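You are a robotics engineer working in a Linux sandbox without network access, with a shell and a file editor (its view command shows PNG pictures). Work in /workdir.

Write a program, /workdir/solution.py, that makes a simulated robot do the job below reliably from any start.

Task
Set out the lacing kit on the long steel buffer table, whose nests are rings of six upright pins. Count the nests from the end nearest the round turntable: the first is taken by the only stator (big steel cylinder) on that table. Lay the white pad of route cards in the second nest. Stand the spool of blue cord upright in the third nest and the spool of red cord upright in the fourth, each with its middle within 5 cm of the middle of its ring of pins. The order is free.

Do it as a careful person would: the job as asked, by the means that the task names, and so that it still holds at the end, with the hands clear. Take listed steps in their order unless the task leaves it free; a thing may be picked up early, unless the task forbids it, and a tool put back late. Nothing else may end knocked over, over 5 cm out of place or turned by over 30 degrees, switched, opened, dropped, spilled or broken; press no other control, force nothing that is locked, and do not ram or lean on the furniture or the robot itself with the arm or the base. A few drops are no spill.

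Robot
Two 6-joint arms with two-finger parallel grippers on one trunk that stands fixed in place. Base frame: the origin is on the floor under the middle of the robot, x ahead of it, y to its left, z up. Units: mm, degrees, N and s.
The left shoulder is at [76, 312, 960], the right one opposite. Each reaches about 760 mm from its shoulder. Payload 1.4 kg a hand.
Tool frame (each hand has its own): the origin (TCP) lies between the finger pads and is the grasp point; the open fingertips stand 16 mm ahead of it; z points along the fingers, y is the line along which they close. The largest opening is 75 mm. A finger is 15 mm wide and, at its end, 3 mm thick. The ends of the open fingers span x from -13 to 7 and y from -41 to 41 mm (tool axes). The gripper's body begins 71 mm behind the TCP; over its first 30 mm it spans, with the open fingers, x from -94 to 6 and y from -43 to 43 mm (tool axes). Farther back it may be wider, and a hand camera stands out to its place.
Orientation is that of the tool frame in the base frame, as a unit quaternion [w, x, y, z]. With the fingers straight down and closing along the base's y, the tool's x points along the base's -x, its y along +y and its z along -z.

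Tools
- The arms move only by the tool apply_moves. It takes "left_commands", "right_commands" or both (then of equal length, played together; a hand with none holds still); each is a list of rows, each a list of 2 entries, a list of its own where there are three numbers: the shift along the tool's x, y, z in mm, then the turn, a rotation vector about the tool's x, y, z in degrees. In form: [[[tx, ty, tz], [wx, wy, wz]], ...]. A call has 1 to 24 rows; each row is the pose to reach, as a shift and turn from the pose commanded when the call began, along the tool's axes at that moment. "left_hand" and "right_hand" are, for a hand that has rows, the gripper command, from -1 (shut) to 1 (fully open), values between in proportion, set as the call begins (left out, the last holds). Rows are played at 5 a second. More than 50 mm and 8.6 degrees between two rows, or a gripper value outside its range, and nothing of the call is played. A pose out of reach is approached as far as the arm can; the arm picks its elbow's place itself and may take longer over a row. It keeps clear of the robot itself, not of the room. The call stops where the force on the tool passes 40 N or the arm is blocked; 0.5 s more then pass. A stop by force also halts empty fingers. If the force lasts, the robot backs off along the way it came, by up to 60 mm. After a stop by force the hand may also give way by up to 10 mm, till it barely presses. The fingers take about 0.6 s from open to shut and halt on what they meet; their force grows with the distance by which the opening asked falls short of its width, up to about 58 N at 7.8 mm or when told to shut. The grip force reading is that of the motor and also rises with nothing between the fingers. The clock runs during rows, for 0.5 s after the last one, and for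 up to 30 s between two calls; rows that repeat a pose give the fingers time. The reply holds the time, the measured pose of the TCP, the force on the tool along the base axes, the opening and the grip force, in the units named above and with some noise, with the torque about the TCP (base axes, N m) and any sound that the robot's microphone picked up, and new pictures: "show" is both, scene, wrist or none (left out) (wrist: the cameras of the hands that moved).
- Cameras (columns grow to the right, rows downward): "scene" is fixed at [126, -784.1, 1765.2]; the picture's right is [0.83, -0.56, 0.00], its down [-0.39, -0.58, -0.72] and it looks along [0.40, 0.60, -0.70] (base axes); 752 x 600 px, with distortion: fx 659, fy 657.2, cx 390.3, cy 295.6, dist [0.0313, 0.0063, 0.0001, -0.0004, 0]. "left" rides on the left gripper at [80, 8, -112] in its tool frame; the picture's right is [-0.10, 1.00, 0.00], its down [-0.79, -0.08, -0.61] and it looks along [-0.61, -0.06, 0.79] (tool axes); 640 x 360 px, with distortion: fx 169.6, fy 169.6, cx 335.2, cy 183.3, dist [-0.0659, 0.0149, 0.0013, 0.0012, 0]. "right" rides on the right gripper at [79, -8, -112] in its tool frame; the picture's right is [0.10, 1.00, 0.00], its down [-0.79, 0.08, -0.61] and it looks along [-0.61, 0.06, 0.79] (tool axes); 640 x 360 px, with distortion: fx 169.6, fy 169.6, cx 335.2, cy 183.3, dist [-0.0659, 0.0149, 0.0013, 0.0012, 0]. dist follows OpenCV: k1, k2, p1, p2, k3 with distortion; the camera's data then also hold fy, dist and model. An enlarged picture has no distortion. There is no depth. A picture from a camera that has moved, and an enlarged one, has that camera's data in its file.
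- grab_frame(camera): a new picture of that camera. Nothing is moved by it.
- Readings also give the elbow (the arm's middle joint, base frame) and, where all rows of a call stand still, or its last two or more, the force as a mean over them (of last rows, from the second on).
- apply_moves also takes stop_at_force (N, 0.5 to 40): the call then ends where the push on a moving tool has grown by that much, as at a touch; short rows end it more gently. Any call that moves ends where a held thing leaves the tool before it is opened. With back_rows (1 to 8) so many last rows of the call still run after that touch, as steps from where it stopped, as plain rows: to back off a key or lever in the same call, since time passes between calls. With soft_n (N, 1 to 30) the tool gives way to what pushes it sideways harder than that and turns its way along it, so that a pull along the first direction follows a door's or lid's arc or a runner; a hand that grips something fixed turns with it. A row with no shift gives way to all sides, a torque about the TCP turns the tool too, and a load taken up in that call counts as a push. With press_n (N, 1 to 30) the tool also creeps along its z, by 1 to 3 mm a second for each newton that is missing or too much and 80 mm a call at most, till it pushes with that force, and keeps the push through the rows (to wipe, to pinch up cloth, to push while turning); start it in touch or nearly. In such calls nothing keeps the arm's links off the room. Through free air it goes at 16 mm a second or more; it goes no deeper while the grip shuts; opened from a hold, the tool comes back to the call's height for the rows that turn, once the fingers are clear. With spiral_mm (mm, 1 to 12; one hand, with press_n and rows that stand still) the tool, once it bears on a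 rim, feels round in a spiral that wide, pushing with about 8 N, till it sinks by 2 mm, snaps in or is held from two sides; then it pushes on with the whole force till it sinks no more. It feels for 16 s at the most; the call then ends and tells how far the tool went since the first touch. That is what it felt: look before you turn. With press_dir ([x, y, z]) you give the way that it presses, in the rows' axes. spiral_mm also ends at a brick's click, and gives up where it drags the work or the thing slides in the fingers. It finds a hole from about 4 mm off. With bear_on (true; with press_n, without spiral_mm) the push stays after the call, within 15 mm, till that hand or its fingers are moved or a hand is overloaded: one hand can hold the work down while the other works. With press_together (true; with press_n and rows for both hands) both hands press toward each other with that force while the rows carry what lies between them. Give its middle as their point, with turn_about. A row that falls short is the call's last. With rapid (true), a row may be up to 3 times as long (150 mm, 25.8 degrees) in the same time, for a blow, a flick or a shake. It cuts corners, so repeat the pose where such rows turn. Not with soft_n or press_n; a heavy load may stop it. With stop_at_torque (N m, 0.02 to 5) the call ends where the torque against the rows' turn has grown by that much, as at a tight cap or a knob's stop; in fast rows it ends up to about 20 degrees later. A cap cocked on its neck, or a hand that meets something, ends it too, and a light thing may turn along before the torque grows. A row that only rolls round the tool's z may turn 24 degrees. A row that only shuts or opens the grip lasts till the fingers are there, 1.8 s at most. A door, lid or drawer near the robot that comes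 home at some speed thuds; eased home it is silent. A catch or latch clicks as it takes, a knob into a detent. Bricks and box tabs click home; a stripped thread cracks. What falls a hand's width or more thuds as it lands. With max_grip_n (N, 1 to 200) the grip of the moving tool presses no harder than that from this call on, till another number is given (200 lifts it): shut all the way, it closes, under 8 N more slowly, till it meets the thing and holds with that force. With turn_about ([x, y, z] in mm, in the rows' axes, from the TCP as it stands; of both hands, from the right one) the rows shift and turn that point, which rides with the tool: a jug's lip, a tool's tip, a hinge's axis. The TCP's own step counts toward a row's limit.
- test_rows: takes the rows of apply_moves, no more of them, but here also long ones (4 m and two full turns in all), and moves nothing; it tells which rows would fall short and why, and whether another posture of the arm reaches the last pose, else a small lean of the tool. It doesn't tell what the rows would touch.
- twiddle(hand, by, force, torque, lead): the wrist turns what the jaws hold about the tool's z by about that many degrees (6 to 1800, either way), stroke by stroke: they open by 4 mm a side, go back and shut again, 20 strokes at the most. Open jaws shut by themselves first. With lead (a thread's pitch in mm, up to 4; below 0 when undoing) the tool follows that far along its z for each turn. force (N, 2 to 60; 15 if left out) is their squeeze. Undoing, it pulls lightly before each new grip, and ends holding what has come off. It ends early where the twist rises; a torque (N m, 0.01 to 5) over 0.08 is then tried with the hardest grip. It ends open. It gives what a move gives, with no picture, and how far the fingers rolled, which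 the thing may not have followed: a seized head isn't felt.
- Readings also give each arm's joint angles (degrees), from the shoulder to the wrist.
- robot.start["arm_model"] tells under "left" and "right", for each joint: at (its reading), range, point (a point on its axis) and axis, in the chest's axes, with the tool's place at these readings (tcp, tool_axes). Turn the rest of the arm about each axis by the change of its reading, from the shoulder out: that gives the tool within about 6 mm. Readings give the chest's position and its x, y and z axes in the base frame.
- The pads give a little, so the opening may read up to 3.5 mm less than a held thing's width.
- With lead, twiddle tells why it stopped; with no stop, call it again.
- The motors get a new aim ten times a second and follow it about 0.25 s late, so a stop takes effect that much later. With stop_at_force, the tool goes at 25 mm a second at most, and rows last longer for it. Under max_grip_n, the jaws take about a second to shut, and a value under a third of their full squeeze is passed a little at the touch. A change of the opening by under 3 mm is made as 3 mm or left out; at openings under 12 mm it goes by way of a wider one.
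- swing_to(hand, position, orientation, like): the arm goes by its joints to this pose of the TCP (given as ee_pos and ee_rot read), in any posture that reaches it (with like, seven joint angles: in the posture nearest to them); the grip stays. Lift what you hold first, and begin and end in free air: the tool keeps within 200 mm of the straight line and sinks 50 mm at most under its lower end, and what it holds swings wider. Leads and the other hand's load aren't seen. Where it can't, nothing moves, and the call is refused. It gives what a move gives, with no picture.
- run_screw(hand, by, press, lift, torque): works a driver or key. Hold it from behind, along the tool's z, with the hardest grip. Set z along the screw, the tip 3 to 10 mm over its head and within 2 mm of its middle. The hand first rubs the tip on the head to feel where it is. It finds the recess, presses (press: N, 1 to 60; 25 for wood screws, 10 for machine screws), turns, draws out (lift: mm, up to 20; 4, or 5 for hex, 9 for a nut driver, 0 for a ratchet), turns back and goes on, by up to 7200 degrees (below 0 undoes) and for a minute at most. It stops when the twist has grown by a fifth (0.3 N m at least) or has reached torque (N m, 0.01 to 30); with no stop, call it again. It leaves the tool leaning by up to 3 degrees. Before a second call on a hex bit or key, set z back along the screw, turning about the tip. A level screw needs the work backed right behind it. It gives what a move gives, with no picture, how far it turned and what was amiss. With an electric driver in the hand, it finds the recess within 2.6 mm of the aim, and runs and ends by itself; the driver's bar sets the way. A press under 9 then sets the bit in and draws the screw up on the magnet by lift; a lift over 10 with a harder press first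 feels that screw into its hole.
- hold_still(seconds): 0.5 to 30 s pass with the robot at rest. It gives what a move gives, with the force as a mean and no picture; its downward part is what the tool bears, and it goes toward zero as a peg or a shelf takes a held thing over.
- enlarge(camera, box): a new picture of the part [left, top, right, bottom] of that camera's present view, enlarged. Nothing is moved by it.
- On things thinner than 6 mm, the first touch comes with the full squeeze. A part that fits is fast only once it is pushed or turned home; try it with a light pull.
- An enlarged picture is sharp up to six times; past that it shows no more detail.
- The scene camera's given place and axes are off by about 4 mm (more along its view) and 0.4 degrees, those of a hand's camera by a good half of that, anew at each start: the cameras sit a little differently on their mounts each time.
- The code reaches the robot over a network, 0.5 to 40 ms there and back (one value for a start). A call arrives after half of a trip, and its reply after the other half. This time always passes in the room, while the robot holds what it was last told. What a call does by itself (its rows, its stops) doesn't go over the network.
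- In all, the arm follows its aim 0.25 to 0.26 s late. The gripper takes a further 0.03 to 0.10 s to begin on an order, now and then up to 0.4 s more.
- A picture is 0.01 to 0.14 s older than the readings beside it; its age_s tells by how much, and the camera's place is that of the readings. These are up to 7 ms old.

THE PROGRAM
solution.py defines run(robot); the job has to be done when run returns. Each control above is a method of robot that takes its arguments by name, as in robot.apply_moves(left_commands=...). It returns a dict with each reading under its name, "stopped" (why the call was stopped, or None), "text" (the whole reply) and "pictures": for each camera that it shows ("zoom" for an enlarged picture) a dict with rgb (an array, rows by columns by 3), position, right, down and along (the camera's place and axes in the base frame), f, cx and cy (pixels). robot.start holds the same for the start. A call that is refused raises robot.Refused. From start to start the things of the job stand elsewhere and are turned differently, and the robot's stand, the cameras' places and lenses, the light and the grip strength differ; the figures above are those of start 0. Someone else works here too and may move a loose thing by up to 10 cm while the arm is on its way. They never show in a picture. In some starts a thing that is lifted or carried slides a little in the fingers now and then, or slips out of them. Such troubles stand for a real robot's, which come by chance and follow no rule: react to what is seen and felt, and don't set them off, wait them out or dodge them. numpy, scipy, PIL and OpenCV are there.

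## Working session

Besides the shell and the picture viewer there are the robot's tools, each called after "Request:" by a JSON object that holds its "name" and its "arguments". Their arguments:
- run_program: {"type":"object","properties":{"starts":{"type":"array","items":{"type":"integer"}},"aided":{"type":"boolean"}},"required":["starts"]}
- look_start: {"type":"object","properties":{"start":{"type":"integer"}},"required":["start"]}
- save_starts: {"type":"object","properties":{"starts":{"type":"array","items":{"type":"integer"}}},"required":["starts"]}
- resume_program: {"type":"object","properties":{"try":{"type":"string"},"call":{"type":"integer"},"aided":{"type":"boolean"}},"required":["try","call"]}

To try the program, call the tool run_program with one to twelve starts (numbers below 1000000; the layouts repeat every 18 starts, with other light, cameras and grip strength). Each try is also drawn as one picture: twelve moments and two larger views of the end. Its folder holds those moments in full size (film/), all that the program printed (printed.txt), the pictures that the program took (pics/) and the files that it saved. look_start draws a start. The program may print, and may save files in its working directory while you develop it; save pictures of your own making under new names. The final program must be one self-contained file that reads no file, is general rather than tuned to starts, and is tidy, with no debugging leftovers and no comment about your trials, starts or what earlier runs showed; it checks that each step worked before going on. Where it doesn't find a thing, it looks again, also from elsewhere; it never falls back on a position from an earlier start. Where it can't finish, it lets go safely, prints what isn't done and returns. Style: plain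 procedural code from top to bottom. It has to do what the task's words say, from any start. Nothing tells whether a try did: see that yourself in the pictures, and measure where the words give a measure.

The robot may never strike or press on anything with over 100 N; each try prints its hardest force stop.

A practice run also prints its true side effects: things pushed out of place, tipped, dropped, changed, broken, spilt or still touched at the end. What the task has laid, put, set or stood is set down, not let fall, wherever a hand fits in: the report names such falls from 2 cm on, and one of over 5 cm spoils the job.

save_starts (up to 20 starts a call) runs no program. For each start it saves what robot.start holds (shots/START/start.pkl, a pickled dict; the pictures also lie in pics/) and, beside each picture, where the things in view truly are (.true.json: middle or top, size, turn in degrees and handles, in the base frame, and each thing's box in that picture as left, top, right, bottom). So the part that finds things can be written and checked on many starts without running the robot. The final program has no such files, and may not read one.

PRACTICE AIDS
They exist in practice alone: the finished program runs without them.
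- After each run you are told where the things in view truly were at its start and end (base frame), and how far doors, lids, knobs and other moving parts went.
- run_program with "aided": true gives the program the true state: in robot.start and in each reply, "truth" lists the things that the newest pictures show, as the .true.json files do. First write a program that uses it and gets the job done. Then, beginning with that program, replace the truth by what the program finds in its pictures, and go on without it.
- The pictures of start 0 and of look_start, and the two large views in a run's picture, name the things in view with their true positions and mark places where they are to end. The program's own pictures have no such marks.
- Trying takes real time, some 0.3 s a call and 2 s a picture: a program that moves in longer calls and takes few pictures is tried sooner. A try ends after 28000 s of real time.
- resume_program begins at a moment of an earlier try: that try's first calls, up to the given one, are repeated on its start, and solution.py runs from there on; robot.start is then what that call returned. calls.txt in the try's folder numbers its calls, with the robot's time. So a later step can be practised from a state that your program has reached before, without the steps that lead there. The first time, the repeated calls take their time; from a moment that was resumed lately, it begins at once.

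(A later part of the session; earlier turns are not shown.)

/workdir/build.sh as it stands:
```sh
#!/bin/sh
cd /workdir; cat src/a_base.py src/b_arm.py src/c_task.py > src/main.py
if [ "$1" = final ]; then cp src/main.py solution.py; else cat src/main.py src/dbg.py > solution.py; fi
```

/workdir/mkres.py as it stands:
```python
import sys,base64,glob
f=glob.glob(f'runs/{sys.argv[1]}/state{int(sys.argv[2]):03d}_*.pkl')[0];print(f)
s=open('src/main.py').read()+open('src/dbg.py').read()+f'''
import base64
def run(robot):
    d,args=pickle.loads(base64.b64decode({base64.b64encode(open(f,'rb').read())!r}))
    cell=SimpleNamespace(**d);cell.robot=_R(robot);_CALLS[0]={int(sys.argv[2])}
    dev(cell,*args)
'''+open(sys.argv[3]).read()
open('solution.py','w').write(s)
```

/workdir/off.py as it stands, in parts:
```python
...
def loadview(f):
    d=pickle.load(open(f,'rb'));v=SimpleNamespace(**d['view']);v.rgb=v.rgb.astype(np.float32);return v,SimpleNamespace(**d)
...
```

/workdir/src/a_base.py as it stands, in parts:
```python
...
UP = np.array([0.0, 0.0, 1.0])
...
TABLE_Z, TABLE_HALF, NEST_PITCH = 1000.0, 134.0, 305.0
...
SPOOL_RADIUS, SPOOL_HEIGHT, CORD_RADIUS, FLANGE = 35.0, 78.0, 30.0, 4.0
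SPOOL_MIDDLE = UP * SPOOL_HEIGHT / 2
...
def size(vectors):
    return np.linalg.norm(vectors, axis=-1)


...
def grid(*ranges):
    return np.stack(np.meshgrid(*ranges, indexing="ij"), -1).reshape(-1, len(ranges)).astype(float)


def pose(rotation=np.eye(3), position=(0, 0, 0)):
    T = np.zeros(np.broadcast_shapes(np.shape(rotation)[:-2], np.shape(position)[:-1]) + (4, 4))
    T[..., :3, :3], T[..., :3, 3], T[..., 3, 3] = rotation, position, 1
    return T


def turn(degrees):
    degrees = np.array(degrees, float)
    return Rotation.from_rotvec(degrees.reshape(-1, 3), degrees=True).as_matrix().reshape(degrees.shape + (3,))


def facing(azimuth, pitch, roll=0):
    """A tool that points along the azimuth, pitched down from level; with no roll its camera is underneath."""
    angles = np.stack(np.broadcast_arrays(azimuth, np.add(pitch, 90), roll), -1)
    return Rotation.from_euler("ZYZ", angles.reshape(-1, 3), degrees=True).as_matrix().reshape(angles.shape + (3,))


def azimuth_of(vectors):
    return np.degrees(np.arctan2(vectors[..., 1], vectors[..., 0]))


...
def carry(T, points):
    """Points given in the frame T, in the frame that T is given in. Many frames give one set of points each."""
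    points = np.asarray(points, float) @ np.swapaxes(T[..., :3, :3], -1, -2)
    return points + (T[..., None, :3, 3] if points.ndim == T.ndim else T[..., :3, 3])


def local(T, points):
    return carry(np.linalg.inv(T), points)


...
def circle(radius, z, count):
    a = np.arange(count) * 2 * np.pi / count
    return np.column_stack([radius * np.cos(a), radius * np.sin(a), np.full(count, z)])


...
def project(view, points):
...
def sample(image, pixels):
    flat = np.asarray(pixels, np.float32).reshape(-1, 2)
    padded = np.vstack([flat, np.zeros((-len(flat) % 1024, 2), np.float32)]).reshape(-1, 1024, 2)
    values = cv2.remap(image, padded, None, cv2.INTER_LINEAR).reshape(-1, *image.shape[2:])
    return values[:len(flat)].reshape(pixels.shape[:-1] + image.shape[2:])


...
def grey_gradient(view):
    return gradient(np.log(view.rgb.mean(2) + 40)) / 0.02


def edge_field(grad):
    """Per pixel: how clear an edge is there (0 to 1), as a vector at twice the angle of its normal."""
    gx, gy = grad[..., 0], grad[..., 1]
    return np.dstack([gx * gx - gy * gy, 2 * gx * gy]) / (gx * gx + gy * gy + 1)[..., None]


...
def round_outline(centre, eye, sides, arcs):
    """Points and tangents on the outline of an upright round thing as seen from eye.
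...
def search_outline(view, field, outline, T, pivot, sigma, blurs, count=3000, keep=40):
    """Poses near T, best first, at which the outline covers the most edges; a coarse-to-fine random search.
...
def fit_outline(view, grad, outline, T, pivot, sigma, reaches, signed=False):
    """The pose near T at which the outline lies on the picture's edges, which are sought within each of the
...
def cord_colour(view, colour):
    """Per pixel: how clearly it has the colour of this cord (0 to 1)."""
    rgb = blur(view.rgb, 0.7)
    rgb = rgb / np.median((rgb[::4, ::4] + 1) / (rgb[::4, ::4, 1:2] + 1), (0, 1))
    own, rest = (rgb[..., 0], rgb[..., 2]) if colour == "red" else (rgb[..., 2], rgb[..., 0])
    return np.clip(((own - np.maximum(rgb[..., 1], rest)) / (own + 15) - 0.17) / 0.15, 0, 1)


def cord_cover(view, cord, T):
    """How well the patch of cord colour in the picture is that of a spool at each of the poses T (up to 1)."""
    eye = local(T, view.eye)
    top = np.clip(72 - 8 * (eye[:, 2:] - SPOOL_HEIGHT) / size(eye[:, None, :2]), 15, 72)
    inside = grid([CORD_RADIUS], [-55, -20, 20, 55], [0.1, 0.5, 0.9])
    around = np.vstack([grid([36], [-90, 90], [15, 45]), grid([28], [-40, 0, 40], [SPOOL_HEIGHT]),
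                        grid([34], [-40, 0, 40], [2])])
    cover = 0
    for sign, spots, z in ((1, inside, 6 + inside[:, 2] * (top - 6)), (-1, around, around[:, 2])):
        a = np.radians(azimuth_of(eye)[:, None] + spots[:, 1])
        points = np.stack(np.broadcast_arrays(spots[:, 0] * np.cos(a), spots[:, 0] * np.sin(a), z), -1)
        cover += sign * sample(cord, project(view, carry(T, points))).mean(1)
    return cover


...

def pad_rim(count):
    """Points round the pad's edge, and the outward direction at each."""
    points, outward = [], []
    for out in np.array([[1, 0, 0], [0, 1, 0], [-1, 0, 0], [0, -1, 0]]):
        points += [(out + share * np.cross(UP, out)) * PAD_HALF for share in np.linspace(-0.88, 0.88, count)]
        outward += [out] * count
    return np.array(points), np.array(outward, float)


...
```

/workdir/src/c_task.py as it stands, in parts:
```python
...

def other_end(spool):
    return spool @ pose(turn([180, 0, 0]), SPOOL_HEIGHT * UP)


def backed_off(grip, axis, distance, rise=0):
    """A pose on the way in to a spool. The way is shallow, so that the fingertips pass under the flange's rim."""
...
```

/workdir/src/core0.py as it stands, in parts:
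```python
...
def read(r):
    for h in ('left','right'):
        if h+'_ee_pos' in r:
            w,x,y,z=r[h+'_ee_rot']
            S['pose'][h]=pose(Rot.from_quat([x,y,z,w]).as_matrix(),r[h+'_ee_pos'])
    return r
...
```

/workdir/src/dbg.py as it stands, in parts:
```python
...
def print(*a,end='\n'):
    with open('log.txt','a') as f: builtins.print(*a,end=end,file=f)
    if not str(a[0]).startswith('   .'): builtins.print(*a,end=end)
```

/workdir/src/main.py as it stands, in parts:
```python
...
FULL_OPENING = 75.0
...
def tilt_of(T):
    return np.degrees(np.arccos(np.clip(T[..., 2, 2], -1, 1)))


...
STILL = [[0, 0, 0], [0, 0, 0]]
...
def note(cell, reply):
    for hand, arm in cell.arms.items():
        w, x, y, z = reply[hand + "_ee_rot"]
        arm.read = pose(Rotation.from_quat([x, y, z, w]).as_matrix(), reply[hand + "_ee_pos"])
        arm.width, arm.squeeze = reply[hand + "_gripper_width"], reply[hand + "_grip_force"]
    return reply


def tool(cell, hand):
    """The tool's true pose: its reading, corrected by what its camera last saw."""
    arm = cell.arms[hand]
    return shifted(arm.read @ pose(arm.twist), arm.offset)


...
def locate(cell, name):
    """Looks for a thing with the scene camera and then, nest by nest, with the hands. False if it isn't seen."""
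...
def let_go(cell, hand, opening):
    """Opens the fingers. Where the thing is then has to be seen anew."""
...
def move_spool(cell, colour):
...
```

View /workdir/pics/a.png

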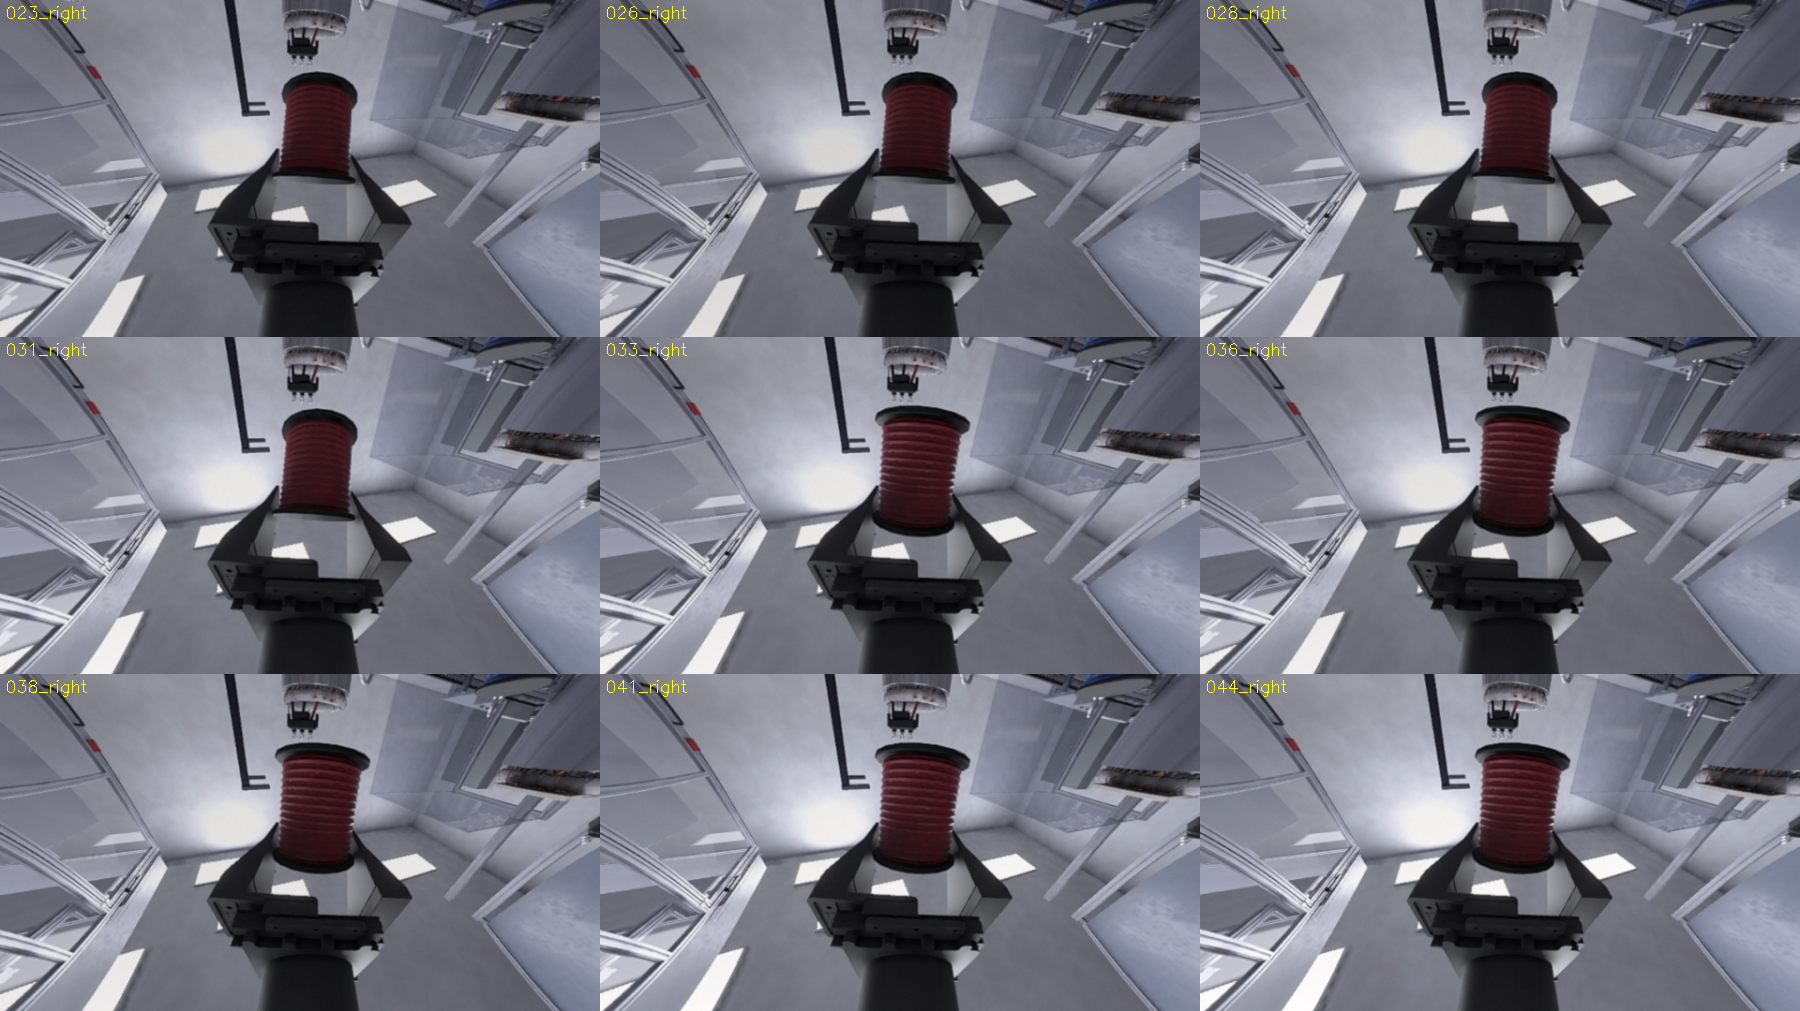

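```bash
cd /workdir; cat > src/e6.py <<'E'
def take_hold(cell, hand, name):
    arm = cell.arms[hand]
    arm.load, arm.in_hand = name, np.linalg.inv(tool(cell, hand)) @ cell.things[name]
    note(cell, cell.robot.apply_moves(**{hand + "_commands": [STILL], hand + "_hand": 2 * 64 / FULL_OPENING - 1},max_grip_n=FORCE))
    print('hold',arm.width,arm.squeeze)
    return True
def holding(cell, hand):
    arm = cell.arms[hand]
    return arm.load is not None and 65.5<arm.width<73
def dev(cell,colour):
    for k in range(3):
        move_spool(cell,colour)
        slipped=False
        for hand,arm in cell.arms.items():
            if arm.load:
                print('slipped at',tool(cell,hand)[:3,3],arm.width,arm.squeeze);let_go(cell,hand,75);slipped=True
        locate(cell,colour);T=cell.things[colour];print('->',T[:3,3],tilt_of(T).round())
        if not slipped or tilt_of(T)>10: break
E
echo "FORCE=6" > /tmp/f.py; cat /tmp/f.py src/e6.py > /tmp/e.py; python mkres.py 020_start11 5 /tmp/e.py
```

```text
runs/020_start11/state005_move_spool.pkl
```

Request:
{"name": "resume_program", "arguments": {"try": "020_start11", "call": 5}}

```text
start 11: the program ran to its end; ended at 50 s after 31 calls; force stops 0; side effects: spool tipped; picture: runs/023_start11/film.png
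truly, at the start (base frame, mm): lacing cord spool middle [502.0, -248.0, 1039.0], turned -117.0 degrees; buffer table fourth nest top [482.0, -500.0, 1000.0], turned 90.0 degrees; lacing cord spool middle [542.0, 108.0, 1039.0], turned 87.0 degrees; buffer table third nest top [482.0, -195.0, 1000.0], turned 90.0 degrees; pad of route cards middle [480.0, 350.0, 1210.0], turned 90.0 degrees; buffer table second nest top [482.0, 110.0, 1000.0], turned 90.0 degrees; stator middle [482.0, 415.0, 1152.0], turned 78.0 degrees; lacing cord spool middle [426.0, -805.0, 1039.0], turned 90.0 degrees
truly, at the end (base frame, mm): lacing cord spool middle [508.0, -224.0, 1035.0], turned -146.0 degrees; buffer table fourth nest top [482.0, -500.0, 1000.0], turned 90.0 degrees; lacing cord spool middle [542.0, 108.0, 1039.0], turned 87.0 degrees; buffer table third nest top [482.0, -195.0, 1000.0], turned 90.0 degrees; pad of route cards middle [480.0, 350.0, 1210.0], turned 90.0 degrees; buffer table second nest top [482.0, 110.0, 1000.0], turned 90.0 degrees; stator middle [482.0, 415.0, 1152.0], turned 78.0 degrees
The right hand takes the red spool from [ 503. -249.] to [ 483. -501.]
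hold 68.6 7.2
The right arm stopped: stopped in row 7 (right hand): the held thing left the tool; the commanded pose is now the measured one
slipped at [ 507.6 -249.2 1141.6] 62.8 0.1
-> [ 500.3 -164.2 1000. ] 0.0
The right hand takes the red spool from [ 500. -164.] to [ 483. -501.]
hold 68.2 6.7
The right arm stopped: stopped in row 2 (right hand): the held thing left the tool; the commanded pose is now the measured one
slipped at [ 498.9 -193.9 1155. ] 64.0 0.1
-> [ 536.5 -252.5 1035. ] 90.0
```

```bash
cd /workdir; rm -rf src_bak2; cp -r src src_bak2; python - <<'E'
s=open('src/a_base.py').read()
a=s.index('def cord_cover(');b=s.index('def pad_rim(')
new='''def other_end(spools):
    return spools @ pose(turn([180, 0, 0]), SPOOL_HEIGHT * UP)


def cord_cover(view, cord, T):
    """Roughly, how well the patch of cord colour in the picture is that of a spool at each of the poses T."""
    T = np.where(local(T, view.eye)[:, 2:, None] < SPOOL_MIDDLE[2], other_end(T), T)
    eye = local(T, view.eye)
    top = np.clip(72 - 8 * (eye[:, 2:] - SPOOL_HEIGHT) / size(eye[:, None, :2]), 15, 72)
    inside = grid([CORD_RADIUS], [-55, -20, 20, 55], [0.1, 0.5, 0.9])
    around = np.vstack([grid([36], [-90, 90], [15, 35, 55]), grid([28], [-40, 0, 40], [SPOOL_HEIGHT]),
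                        grid([34], [-40, 0, 40], [2])])
    cover = 0
    for weight, spots, z in ((1, inside, 6 + inside[:, 2] * (top - 6)), (-1.5, around, around[:, 2])):
        a = np.radians(azimuth_of(eye)[:, None] + spots[:, 1])
        points = np.stack(np.broadcast_arrays(spots[:, 0] * np.cos(a), spots[:, 0] * np.sin(a), z), -1)
        cover += weight * sample(cord, project(view, carry(T, points))).mean(1)
    return cover


def cord_overlap(view, cord, T):
    """How far the cord of a spool at the pose T and the patch of cord colour about it coincide (up to 1)."""
    def paint(mask, points, value):
        return cv2.fillConvexPoly(mask, cv2.convexHull(project(view, carry(T, points)).round().astype(np.int32)), value)

    ends, height = (FLANGE, SPOOL_HEIGHT - FLANGE), local(T, view.eye)[2]
    mask = paint(np.zeros(cord.shape, np.uint8), np.vstack([circle(CORD_RADIUS, z, 24) for z in ends]), 1)
    reach = np.sqrt(mask.sum())
    about = cv2.distanceTransform(1 - mask, cv2.DIST_L2, 3) < reach
    if not ends[0] < height < ends[1]:
        paint(mask, circle(SPOOL_RADIUS, np.clip(height, *ends), 24), 0)
    return (cord * mask).sum() / (np.maximum(cord ** 2 * about, mask).sum() + 20)


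def spool_outline(eye):
    """The outline of a spool, seen from above its middle."""
    slope = (eye[2] - SPOOL_HEIGHT) / size(eye[:2])
    sides = [(CORD_RADIUS - 0.3, z) for z in np.linspace(12, max(68 - 18 * max(slope, 0), 13), 16)]
    sides += [(SPOOL_RADIUS, z) for z in (2, 75, 76, 77)]
    arcs = [(SPOOL_RADIUS, 0, range(-84, 85, 12)), (SPOOL_RADIUS, SPOOL_HEIGHT - FLANGE, range(-84, 85, 12)),
            (SPOOL_RADIUS, SPOOL_HEIGHT, range(96, 265, 8) if slope > 0 else range(-84, 85, 8))]
    return round_outline(np.zeros(3), eye, sides, arcs)


def fit_spool(view, grad, cord, T, pivot, sigma):
    """The spool's pose near T that suits the picture best, and how well it does by outline and colour (up to 2)."""
    flip = other_end if local(T, view.eye)[2] < SPOOL_MIDDLE[2] else np.array
    found = search_outline(view, edge_field(grad), spool_outline, flip(T), pivot, sigma, [3, 2, 1.5, 1, 0.7], 600, 12)
    fits = [fit_outline(view, grad, spool_outline, guess, pivot, sigma, [1.5, 1]) for guess in (*found[:3], flip(T))]
    return max(((flip(T), support.mean() + cord_overlap(view, cord, T)) for T, support in fits), key=lambda fit: fit[1])


def resting_spools(places, azimuth, tilt):
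    """Poses of a spool that rests on the table with its middle over these places, tilted toward the azimuth."""
    height = SPOOL_RADIUS * np.sin(np.radians(tilt)) + SPOOL_MIDDLE[2] * np.cos(np.radians(tilt))
    return pose(facing(azimuth, tilt - 90), places * [1, 1, 0] + (TABLE_Z + height) * UP) @ pose(position=-SPOOL_MIDDLE)


def find_spool(view, table, colour):
    """The pose of the spool of this colour where it is seen on the table, upright, lying or leaning, or None."""
    cord, grad = cord_colour(view, colour), grey_gradient(view)
    places = table @ pose(position=grid(np.arange(-135, 136, 3), np.arange(-1300, 0, 3), [0]))
    cover = cord_cover(view, cord, places)
    if cover.max() < 0.05:
        return None
    foot = np.median(places[cover > cover.max() - 0.03, :3, 3], 0)
    best, score = fit_spool(view, grad, cord, pose(position=foot), foot, [5, 5, 0.01, 0.01, 0.01, 0.01])
    if score > 1.25:
        return best

    places, flat, free = foot + grid(range(-80, 81, 5), range(-80, 81, 5), [0]), [1, 0.01, 0.01, 10], [3, 8, 8, 10]
    for tilt, azimuths, sigma, doubt in ((90, range(0, 180, 15), flat, 0.05), (65, range(0, 360, 20), free, 0.13),
                                         (20, range(0, 360, 60), free, 0.15)):
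        spools = np.array([resting_spools(places, azimuth, tilt) for azimuth in azimuths])
        cover = np.array([cord_cover(view, cord, T) for T in spools])
        for i in np.argsort(-cover.max(1))[:3]:
            T = spools[i, cover[i].argmax()]
            T, fit = fit_spool(view, grad, cord, T, carry(T, SPOOL_MIDDLE), [5, 5, *sigma])
            if fit - doubt > score:
                best, score = T, fit - doubt
    return best if score > 0.8 else None


'''
s=s[:a]+new+s[b:]
open('src/a_base.py','w').write(s)
s=open('src/c_task.py').read()
s=s.replace('''def other_end(spool):
    return spool @ pose(turn([180, 0, 0]), SPOOL_HEIGHT * UP)


''','')
open('src/c_task.py','w').write(s)
E
./build.sh; cat > t18.py <<'E'
exec(open('off.py').read())
import os
_fs=fit_spool;LOG=[]
def fit_spool(v,g,c,T,p,s):
    r=_fs(v,g,c,T,p,s);LOG.append(f"{tilt_of(r[0]):.0f}:{r[1]:.2f}/{cord_overlap(v,c,r[0]):.2f}");return r
for run in sys.argv[1:]:
  for f in sorted(glob.glob(f'runs/{run}/view*.pkl')):
    v,d=loadview(f)
    if d.load: continue
    c=min(('red','blue'),key=lambda c:size(d.things[c][:3,3]-d.tool[:3,3]))
    if size(d.things[c][:3,3]-d.tool[:3,3])>260: continue
    LOG.clear();t0=time.time();T=find_spool(v,d.table,c)
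    print(f[5:-4],c,None if T is None else (carry(T,SPOOL_MIDDLE)-carry(d.things[c],SPOOL_MIDDLE),round(tilt_of(T))),' '.join(LOG),'%.1fs'%(time.time()-t0))
E
export OMP_NUM_THREADS=1; python t18.py 020_start2 020_start17 020_start11 > o1.txt & python t18.py 020_start14 020_start8 > o2.txt; wait; cat o1.txt o2.txt | cut -c1-240
```

```text
020_start2/view001 red (array([-0.2,  1.4,  0. ]), 0) 0:1.57/0.94 0.2s
020_start2/view002 red (array([0.3, 0.1, 0. ]), 0) 0:1.58/0.91 0.2s
020_start2/view003 red (array([-0.1,  0. , -0. ]), 0) 0:1.50/0.92 0.2s
020_start2/view004 red (array([-0.,  0.,  0.]), 0) 0:1.50/0.92 0.2s
020_start2/view007 red (array([-2.3, -0.6, -0.8]), 0) 0:1.42/0.93 0.2s
020_start2/view008 blue (array([-0.2,  2.5, -0. ]), 0) 0:1.48/0.87 0.2s
020_start2/view009 blue (array([0.3, 0.4, 0. ]), 0) 0:1.46/0.88 0.2s
020_start2/view010 blue (array([-0.6,  0.3,  0. ]), 0) 0:1.33/0.81 0.2s
020_start2/view011 blue (array([ 1. , -0.6,  0. ]), 0) 0:1.39/0.86 0.2s
020_start2/view014 blue (array([-2.9,  0.9,  0.1]), 0) 0:1.52/0.90 0.2s
020_start2/view015 blue (array([ 0. , -1.2,  0. ]), 0) 0:1.37/0.90 0.2s
020_start2/view016 blue (array([-1.4,  0.5, -0. ]), 0) 0:1.33/0.87 0.2s
020_start17/view001 red (array([-0.4,  1.3,  0. ]), 0) 0:1.49/0.92 0.2s
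020_start17/view002 red (array([ 1.3, -0.5,  0. ]), 0) 0:1.55/0.94 0.2s
020_start17/view003 red (array([ 2. ,  1.9, -0. ]), 0) 0:1.44/0.92 0.2s
020_start17/view004 red (array([-1.8, -1.6,  0. ]), 0) 0:1.49/0.95 0.2s
020_start17/view007 red (array([-9.4,  4.1, -0.5]), 0) 0:1.42/0.92 0.2s
020_start17/view008 blue (array([ 1. ,  1.8, -0. ]), 0) 0:1.43/0.85 0.2s
020_start17/view009 blue (array([  4.3, -63.1,  -0. ]), 0) 0:1.34/0.90 0.2s
020_start17/view010 blue (array([ 3.3, -0. , -0. ]), 0) 0:1.38/0.88 0.2s
020_start17/view011 blue (array([-3.4, -1.2,  0. ]), 0) 0:1.23/0.83 90:0.97/0.58 90:0.95/0.64 90:0.95/0.54 84:0.89/0.60 82:1.09/0.73 90:1.00/0.61 0:1.22/0.72 1:1.29/0.80 2:1.26/0.78 0.8s
020_start11/view001 red (array([-0.7, -3.2,  0. ]), 0) 0:1.46/0.95 0.2s
020_start11/view002 red (array([ 0.4,  0.3, -0. ]), 0) 0:1.60/0.92 0.2s
020_start11/view003 red (array([ 0.3,  0.1, -0. ]), 0) 0:1.51/0.92 0.2s
020_start11/view004 red (array([ 0. ,  0.2, -0. ]), 0) 0:1.57/0.93 0.2s
020_start11/view005 red (array([-0.2, -1.3, -3.1]), 90) 0:0.46/0.33 90:1.55/0.93 90:1.58/0.92 90:1.55/0.93 75:1.24/0.81 84:1.40/0.81 93:1.43/0.88 21:0.47/0.27 19:0.58/0.38 20:0.62/0.48 0.8s
020_start11/view006 red (array([ 2.2, -0.3, -2.8]), 90) 0:0.53/0.33 90:1.58/0.95 90:1.51/0.90 90:1.58/0.95 88:1.40/0.85 71:1.07/0.75 86:1.41/0.88 22:0.97/0.71 37:0.76/0.40 28:0.90/0.70 0.8s
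020_start11/view007 red (array([ 1.2,  1.2, -2.4]), 90) 0:0.61/0.37 90:1.58/0.95 90:1.57/0.95 90:1.58/0.96 58:1.09/0.84 85:1.55/0.92 66:1.08/0.80 19:0.90/0.57 20:0.98/0.62 29:0.36/0.00 0.7s
020_start14/view001 red (array([-0.5,  1.6,  0. ]), 0) 0:1.57/0.92 0.2s
020_start14/view002 red (array([ 1.1,  0.1, -0. ]), 0) 0:1.57/0.93 0.2s
020_start14/view003 red (array([-31.2, -37. ,   0. ]), 0) 0:1.50/0.94 0.2s
020_start14/view004 red (array([ 0.4, -0.4, -0. ]), 0) 0:1.47/0.84 0.2s
020_start14/view005 red (array([ 0.4, -0.1, -0. ]), 0) 0:1.32/0.76 0.2s
020_start14/view006 red (array([ 1.2,  0.9, -0. ]), 0) 0:1.33/0.76 0.2s
020_start14/view007 red (array([ 1.3,  1.1, -2.7]), 90) 0:0.35/0.12 90:1.41/0.94 90:1.39/0.93 90:1.41/0.93 77:1.15/0.84 65:1.03/0.67 67:1.08/0.76 20:0.66/0.45 3:0.46/0.01 37:0.65/0.46 0.8s
020_start14/view008 red (array([-0.7,  0.7, -2.6]), 90) 0:0.36/0.11 90:1.56/0.96 90:1.55/0.96 90:1.54/0.96 72:1.12/0.83 65:1.04/0.81 69:1.08/0.75 20:0.67/0.48 20:0.48/0.33 21:0.71/0.50 0.8s
020_start14/view009 red (array([ 1.3,  0.7, -3.9]), 90) 0:0.44/0.24 90:1.60/0.97 90:1.47/0.93 90:1.57/0.97 66:1.09/0.80 65:1.03/0.82 87:1.24/0.88 20:0.66/0.50 20:0.55/0.35 20:0.70/0.55 0.9s
020_start14/view010 red (array([-0.4, -7.5,  4. ]), 75) 0:0.44/0.26 90:1.01/0.63 90:1.07/0.73 90:0.96/0.77 75:1.61/0.97 73:1.10/0.74 67:1.13/0.81 21:0.68/0.52 26:0.74/0.53 22:0.54/0.39 0.9s
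020_start14/view011 red (array([-0.6, -7.5,  4.3]), 74) 0:0.43/0.18 90:1.09/0.84 90:1.03/0.81 90:0.95/0.76 74:1.59/0.97 71:1.12/0.74 59:1.04/0.71 21:0.75/0.55 20:0.56/0.39 22:0.67/0.51 0.8s
020_start14/view012 red (array([-1.4, -6.1,  4.7]), 74) 0:0.38/0.21 90:1.09/0.85 90:1.07/0.84 90:0.96/0.74 74:1.60/0.96 65:0.96/0.79 73:1.11/0.74 19:0.63/0.50 20:0.58/0.40 22:0.69/0.50 0.8s
020_start14/view013 red (array([-0.9, -7.2,  4.8]), 74) 0:0.41/0.21 90:1.13/0.86 90:1.04/0.82 90:0.94/0.75 74:1.60/0.96 59:1.05/0.71 73:1.10/0.75 22:0.76/0.52 21:0.52/0.38 23:0.75/0.47 0.8s
020_start14/view014 red (array([-1.3, -6.1,  4.5]), 74) 0:0.38/0.20 90:1.06/0.84 90:1.09/0.85 90:0.93/0.77 74:1.60/0.96 64:0.96/0.78 73:1.11/0.75 44:1.02/0.75 20:0.57/0.40 23:0.68/0.50 0.8s
020_start14/view015 red (array([-1.6, -6.1,  4.6]), 74) 0:0.40/0.21 90:1.06/0.85 90:1.01/0.64 90:0.97/0.75 74:1.62/0.96 74:1.13/0.76 77:1.08/0.73 20:0.71/0.55 19:0.58/0.35 36:0.78/0.60 0.9s
020_start14/view016 red (array([-1. , -6.4,  4.4]), 74) 0:0.40/0.21 90:1.08/0.84 90:1.05/0.81 90:0.95/0.76 74:1.59/0.96 73:1.10/0.75 74:1.58/0.96 23:0.70/0.51 19:0.53/0.37 27:0.73/0.51 0.7s
020_start14/view017 red (array([-1.1, -7.4,  5.8]), 74) 0:0.39/0.17 90:1.06/0.73 90:1.12/0.85 90:0.96/0.74 74:1.60/0.96 73:1.13/0.76 41:1.02/0.77 20:0.55/0.34 19:0.63/0.49 36:0.92/0.69 0.8s
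020_start14/view018 red (array([-0.6, -7.4,  4.4]), 74) 0:0.45/0.19 90:1.06/0.83 90:1.10/0.85 90:0.93/0.76 74:1.64/0.97 74:1.14/0.75 61:1.00/0.74 19:0.74/0.56 22:0.66/0.49 19:0.54/0.38 0.8s
020_start14/view019 red (array([-1.1, -7.7,  5.7]), 74) 0:0.42/0.17 90:1.07/0.84 90:1.05/0.82 90:0.96/0.77 74:1.62/0.97 73:1.12/0.75 67:0.96/0.77 28:0.83/0.59 20:0.54/0.38 20:0.64/0.40 0.7s
020_start8/view001 red (array([ 0.8,  0.5, -0. ]), 0) 0:1.56/0.93 0.2s
020_start8/view002 red (array([ 0.2,  0.6, -0. ]), 0) 0:1.46/0.92 0.2s
020_start8/view003 red (array([4.4, 1.7, 0. ]), 0) 0:1.42/0.90 0.2s
020_start8/view004 red (array([-0.4,  0.1, -0. ]), 0) 0:1.46/0.89 0.3s
020_start8/view007 red (array([-8.3,  0.7, -2.8]), 0) 0:1.38/0.92 0.3s
020_start8/view008 blue (array([0.8, 0.8, 0. ]), 0) 0:1.40/0.90 0.3s
020_start8/view009 blue (array([-0.1,  0.2, -0. ]), 0) 0:1.41/0.89 0.3s
020_start8/view010 blue (array([ 5.7, -3.4, -0. ]), 0) 0:1.25/0.80 90:0.88/0.68 90:0.81/0.54 90:0.95/0.63 82:0.99/0.66 65:0.90/0.69 81:0.97/0.65 1:1.21/0.76 4:1.26/0.78 7:1.15/0.74 1.1s
020_start8/view011 blue (array([-3.4,  2.2, -0. ]), 0) 0:1.31/0.82 0.3s
020_start8/view012 blue (array([-0.6,  0.7,  0. ]), 0) 0:1.42/0.89 0.3s
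020_start8/view013 blue (array([ 2.7, -2.1,  0. ]), 0) 0:1.31/0.83 0.3s
020_start8/view014 blue (array([ 0.5,  0.1, -0. ]), 0) 0:1.35/0.84 0.3s
020_start8/view015 blue (array([ 2. , -0.5, -0. ]), 0) 0:1.35/0.89 0.3s
020_start8/view016 blue (array([-3.8,  0.7,  0. ]), 0) 0:1.28/0.81 0.3s
020_start8/view017 blue (array([ 3.2, -1. ,  0. ]), 0) 0:1.29/0.83 0.2s
020_start8/view020 blue (array([ 1.4, -2. , -1. ]), 0) 0:1.48/0.88 0.2s
020_start8/view021 blue (array([ 0.5, -0.5, -0. ]), 0) 0:1.32/0.87 0.2s
020_start8/view022 blue (array([ 2.3,  3. , -3.4]), 4) 0:1.17/0.70 90:0.99/0.56 90:0.96/0.55 90:1.02/0.59 66:0.75/0.55 66:0.77/0.55 79:0.66/0.38 6:1.00/0.67 4:1.33/0.72 11:0.68/0.39 1.0s
020_start8/view023 blue (array([ 1.5,  1.4, -0. ]), 0) 0:1.18/0.65 90:0.91/0.52 90:0.65/0.50 90:0.45/0.30 91:0.89/0.48 76:0.75/0.43 68:0.68/0.46 15:0.91/0.61 1:1.13/0.64 1:1.05/0.61 0.8s
020_start8/view024 blue (array([-0.1,  0.1,  0. ]), 0) 0:1.41/0.88 0.2s
020_start8/view025 blue (array([ 4.5,  4.7, -0. ]), 0) 0:1.17/0.70 90:0.90/0.51 90:1.00/0.56 90:0.93/0.57 92:0.88/0.53 65:0.76/0.56 90:0.76/0.52 6:0.99/0.64 3:1.21/0.70 8:1.21/0.69 0.9s
020_start8/view026 blue (array([-2.9, -2.3, -0. ]), 0) 0:1.17/0.66 90:0.44/0.30 90:0.84/0.56 90:0.73/0.58 90:0.79/0.42 92:0.73/0.46 86:0.72/0.49 7:0.88/0.60 2:1.17/0.65 4:1.06/0.64 1.0s
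```

```bash
cd /workdir; python - <<'E'
s=open('src/a_base.py').read()
s=s.replace("pose(position=foot), foot, [5, 5, 0.01, 0.01, 0.01, 0.01])","pose(position=foot), foot, [5, 5, 1, 0.01, 0.01, 0.01])")
s=s.replace("            if fit - doubt > score:","            if fit - doubt > score and tilt_of(T) > 10:")
open('src/a_base.py','w').write(s)
E
./build.sh; export OMP_NUM_THREADS=1; python t18.py 020_start2 020_start17 > o1.txt & python t18.py  020_start8 > o2.txt; wait; cat o1.txt o2.txt | cut -c1-85 | sed 's/array//' | paste - - | cut -c1-200
```

```text
020_start2/view001 red (([ 2. ,  2.1, -1.8]), 0) 0:1.62/0.93 0.3s	020_start2/view002 red (([ 2.9, -0.3, -2.6]), 0) 0:1.68/0.93 0.3s
020_start2/view003 red (([ 2.3, -0.5, -1.9]), 0) 0:1.68/0.94 0.3s	020_start2/view004 red (([ 1.9, -0.2, -1.9]), 0) 0:1.66/0.95 0.3s
020_start2/view007 red (([ 0.4, -1.4, -3.4]), 0) 0:1.51/0.94 0.2s	020_start2/view008 blue (([ 3.4,  1.1, -3.3]), 0) 0:1.55/0.88 0.2s
020_start2/view009 blue (([ 2.2, -0.4, -1.7]), 0) 0:1.50/0.90 0.2s	020_start2/view010 blue (([ 1.8, -1.1, -1.7]), 0) 0:1.38/0.83 0.3s
020_start2/view011 blue (([ 3.6, -2.3,  0. ]), 0) 0:1.38/0.85 0.3s	020_start2/view014 blue (([-0.4, -1. , -2.8]), 0) 0:1.64/0.92 0.3s
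020_start2/view015 blue (([ 2.2,  1.1, -2.3]), 0) 0:1.44/0.92 0.2s	020_start2/view016 blue (([ 4.5,  4.1, -1.4]), 0) 0:1.44/0.89 0.3s
020_start17/view001 red (([ 3.1,  2.1, -2.8]), 0) 0:1.62/0.93 0.3s	020_start17/view002 red (([ 3.5,  1.3, -2.7]), 0) 0:1.65/0.93 0.3s
020_start17/view003 red (([ 1.6,  1.8, -2.5]), 0) 0:1.61/0.94 0.3s	020_start17/view004 red (([-0.7, -0.5, -1.5]), 0) 0:1.56/0.96 0.3s
020_start17/view007 red (([-9.8,  4.2, -2.8]), 0) 0:1.51/0.94 0.3s	020_start17/view008 blue (([ 2.9,  1.1, -1.8]), 0) 0:1.49/0.86 0.2s
020_start17/view009 blue (([  7.1, -66.6,  -2.8]), 0) 0:1.42/0.91 0.2s	020_start17/view010 blue (([ 3.7,  0.1, -3.3]), 0) 0:1.59/0.92 0.2s
020_start17/view011 blue (([-0.6, -0.6, -1.7]), 0) 0:1.38/0.85 0.2s	020_start8/view001 red (([ 3.6,  2.5, -2.7]), 0) 0:1.63/0.93 0.3s
020_start8/view002 red (([ 2.7,  1.7, -2.4]), 0) 0:1.58/0.94 0.3s	020_start8/view003 red (([ 3.2,  1.3, -1.6]), 0) 0:1.58/0.90 0.3s
020_start8/view004 red (([-0.8,  0. , -1.9]), 0) 0:1.61/0.92 0.3s	020_start8/view007 red (([-8.6,  0.8, -4.9]), 0) 0:1.52/0.95 0.3s
020_start8/view008 blue (([ 3.9, -0. , -3. ]), 0) 0:1.45/0.90 0.2s	020_start8/view009 blue (([ 1.9, -0.7, -1.9]), 0) 0:1.48/0.91 0.3s
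020_start8/view010 blue (([ 4.9, -3. , -2.3]), 0) 0:1.37/0.85 0.2s	020_start8/view011 blue (([-1.2,  0.7, -5.2]), 0) 0:1.34/0.83 0.3s
020_start8/view012 blue (([ 1.7, -0.6, -2. ]), 0) 0:1.50/0.91 0.2s	020_start8/view013 blue (([ 2.2, -1.7, -2.2]), 0) 0:1.48/0.85 0.3s
020_start8/view014 blue (([ 0.8, -0. , -0.3]), 0) 0:1.36/0.85 0.3s	020_start8/view015 blue (([ 1.5, -0.3, -2.4]), 0) 0:1.48/0.90 0.3s
020_start8/view016 blue (([-1.6, -0.5, -1.6]), 0) 0:1.38/0.83 0.2s	020_start8/view017 blue (([ 5.4, -2.6, -2. ]), 0) 0:1.39/0.86 0.2s
020_start8/view020 blue (([ 3.6, -3.1, -3. ]), 0) 0:1.57/0.90 0.3s	020_start8/view021 blue (([ 2.2,  1.6, -2.3]), 0) 0:1.45/0.90 0.2s
020_start8/view022 blue (([ 1.3,  2.1, -1.7]), 0) 0:1.24/0.71 90:0.99/0.56 90:0.	020_start8/view023 blue (([ 2. ,  1.8, -2.5]), 0) 0:1.33/0.68 0.2s
020_start8/view024 blue (([ 1.7,  2. , -2. ]), 0) 0:1.47/0.90 0.2s	020_start8/view025 blue (([ 3.8,  4.2, -1.8]), 0) 0:1.24/0.72 90:0.90/0.51 90:1.
020_start8/view026 blue (([-1. , -0.6, -2. ]), 0) 0:1.31/0.69 0.3s	
```

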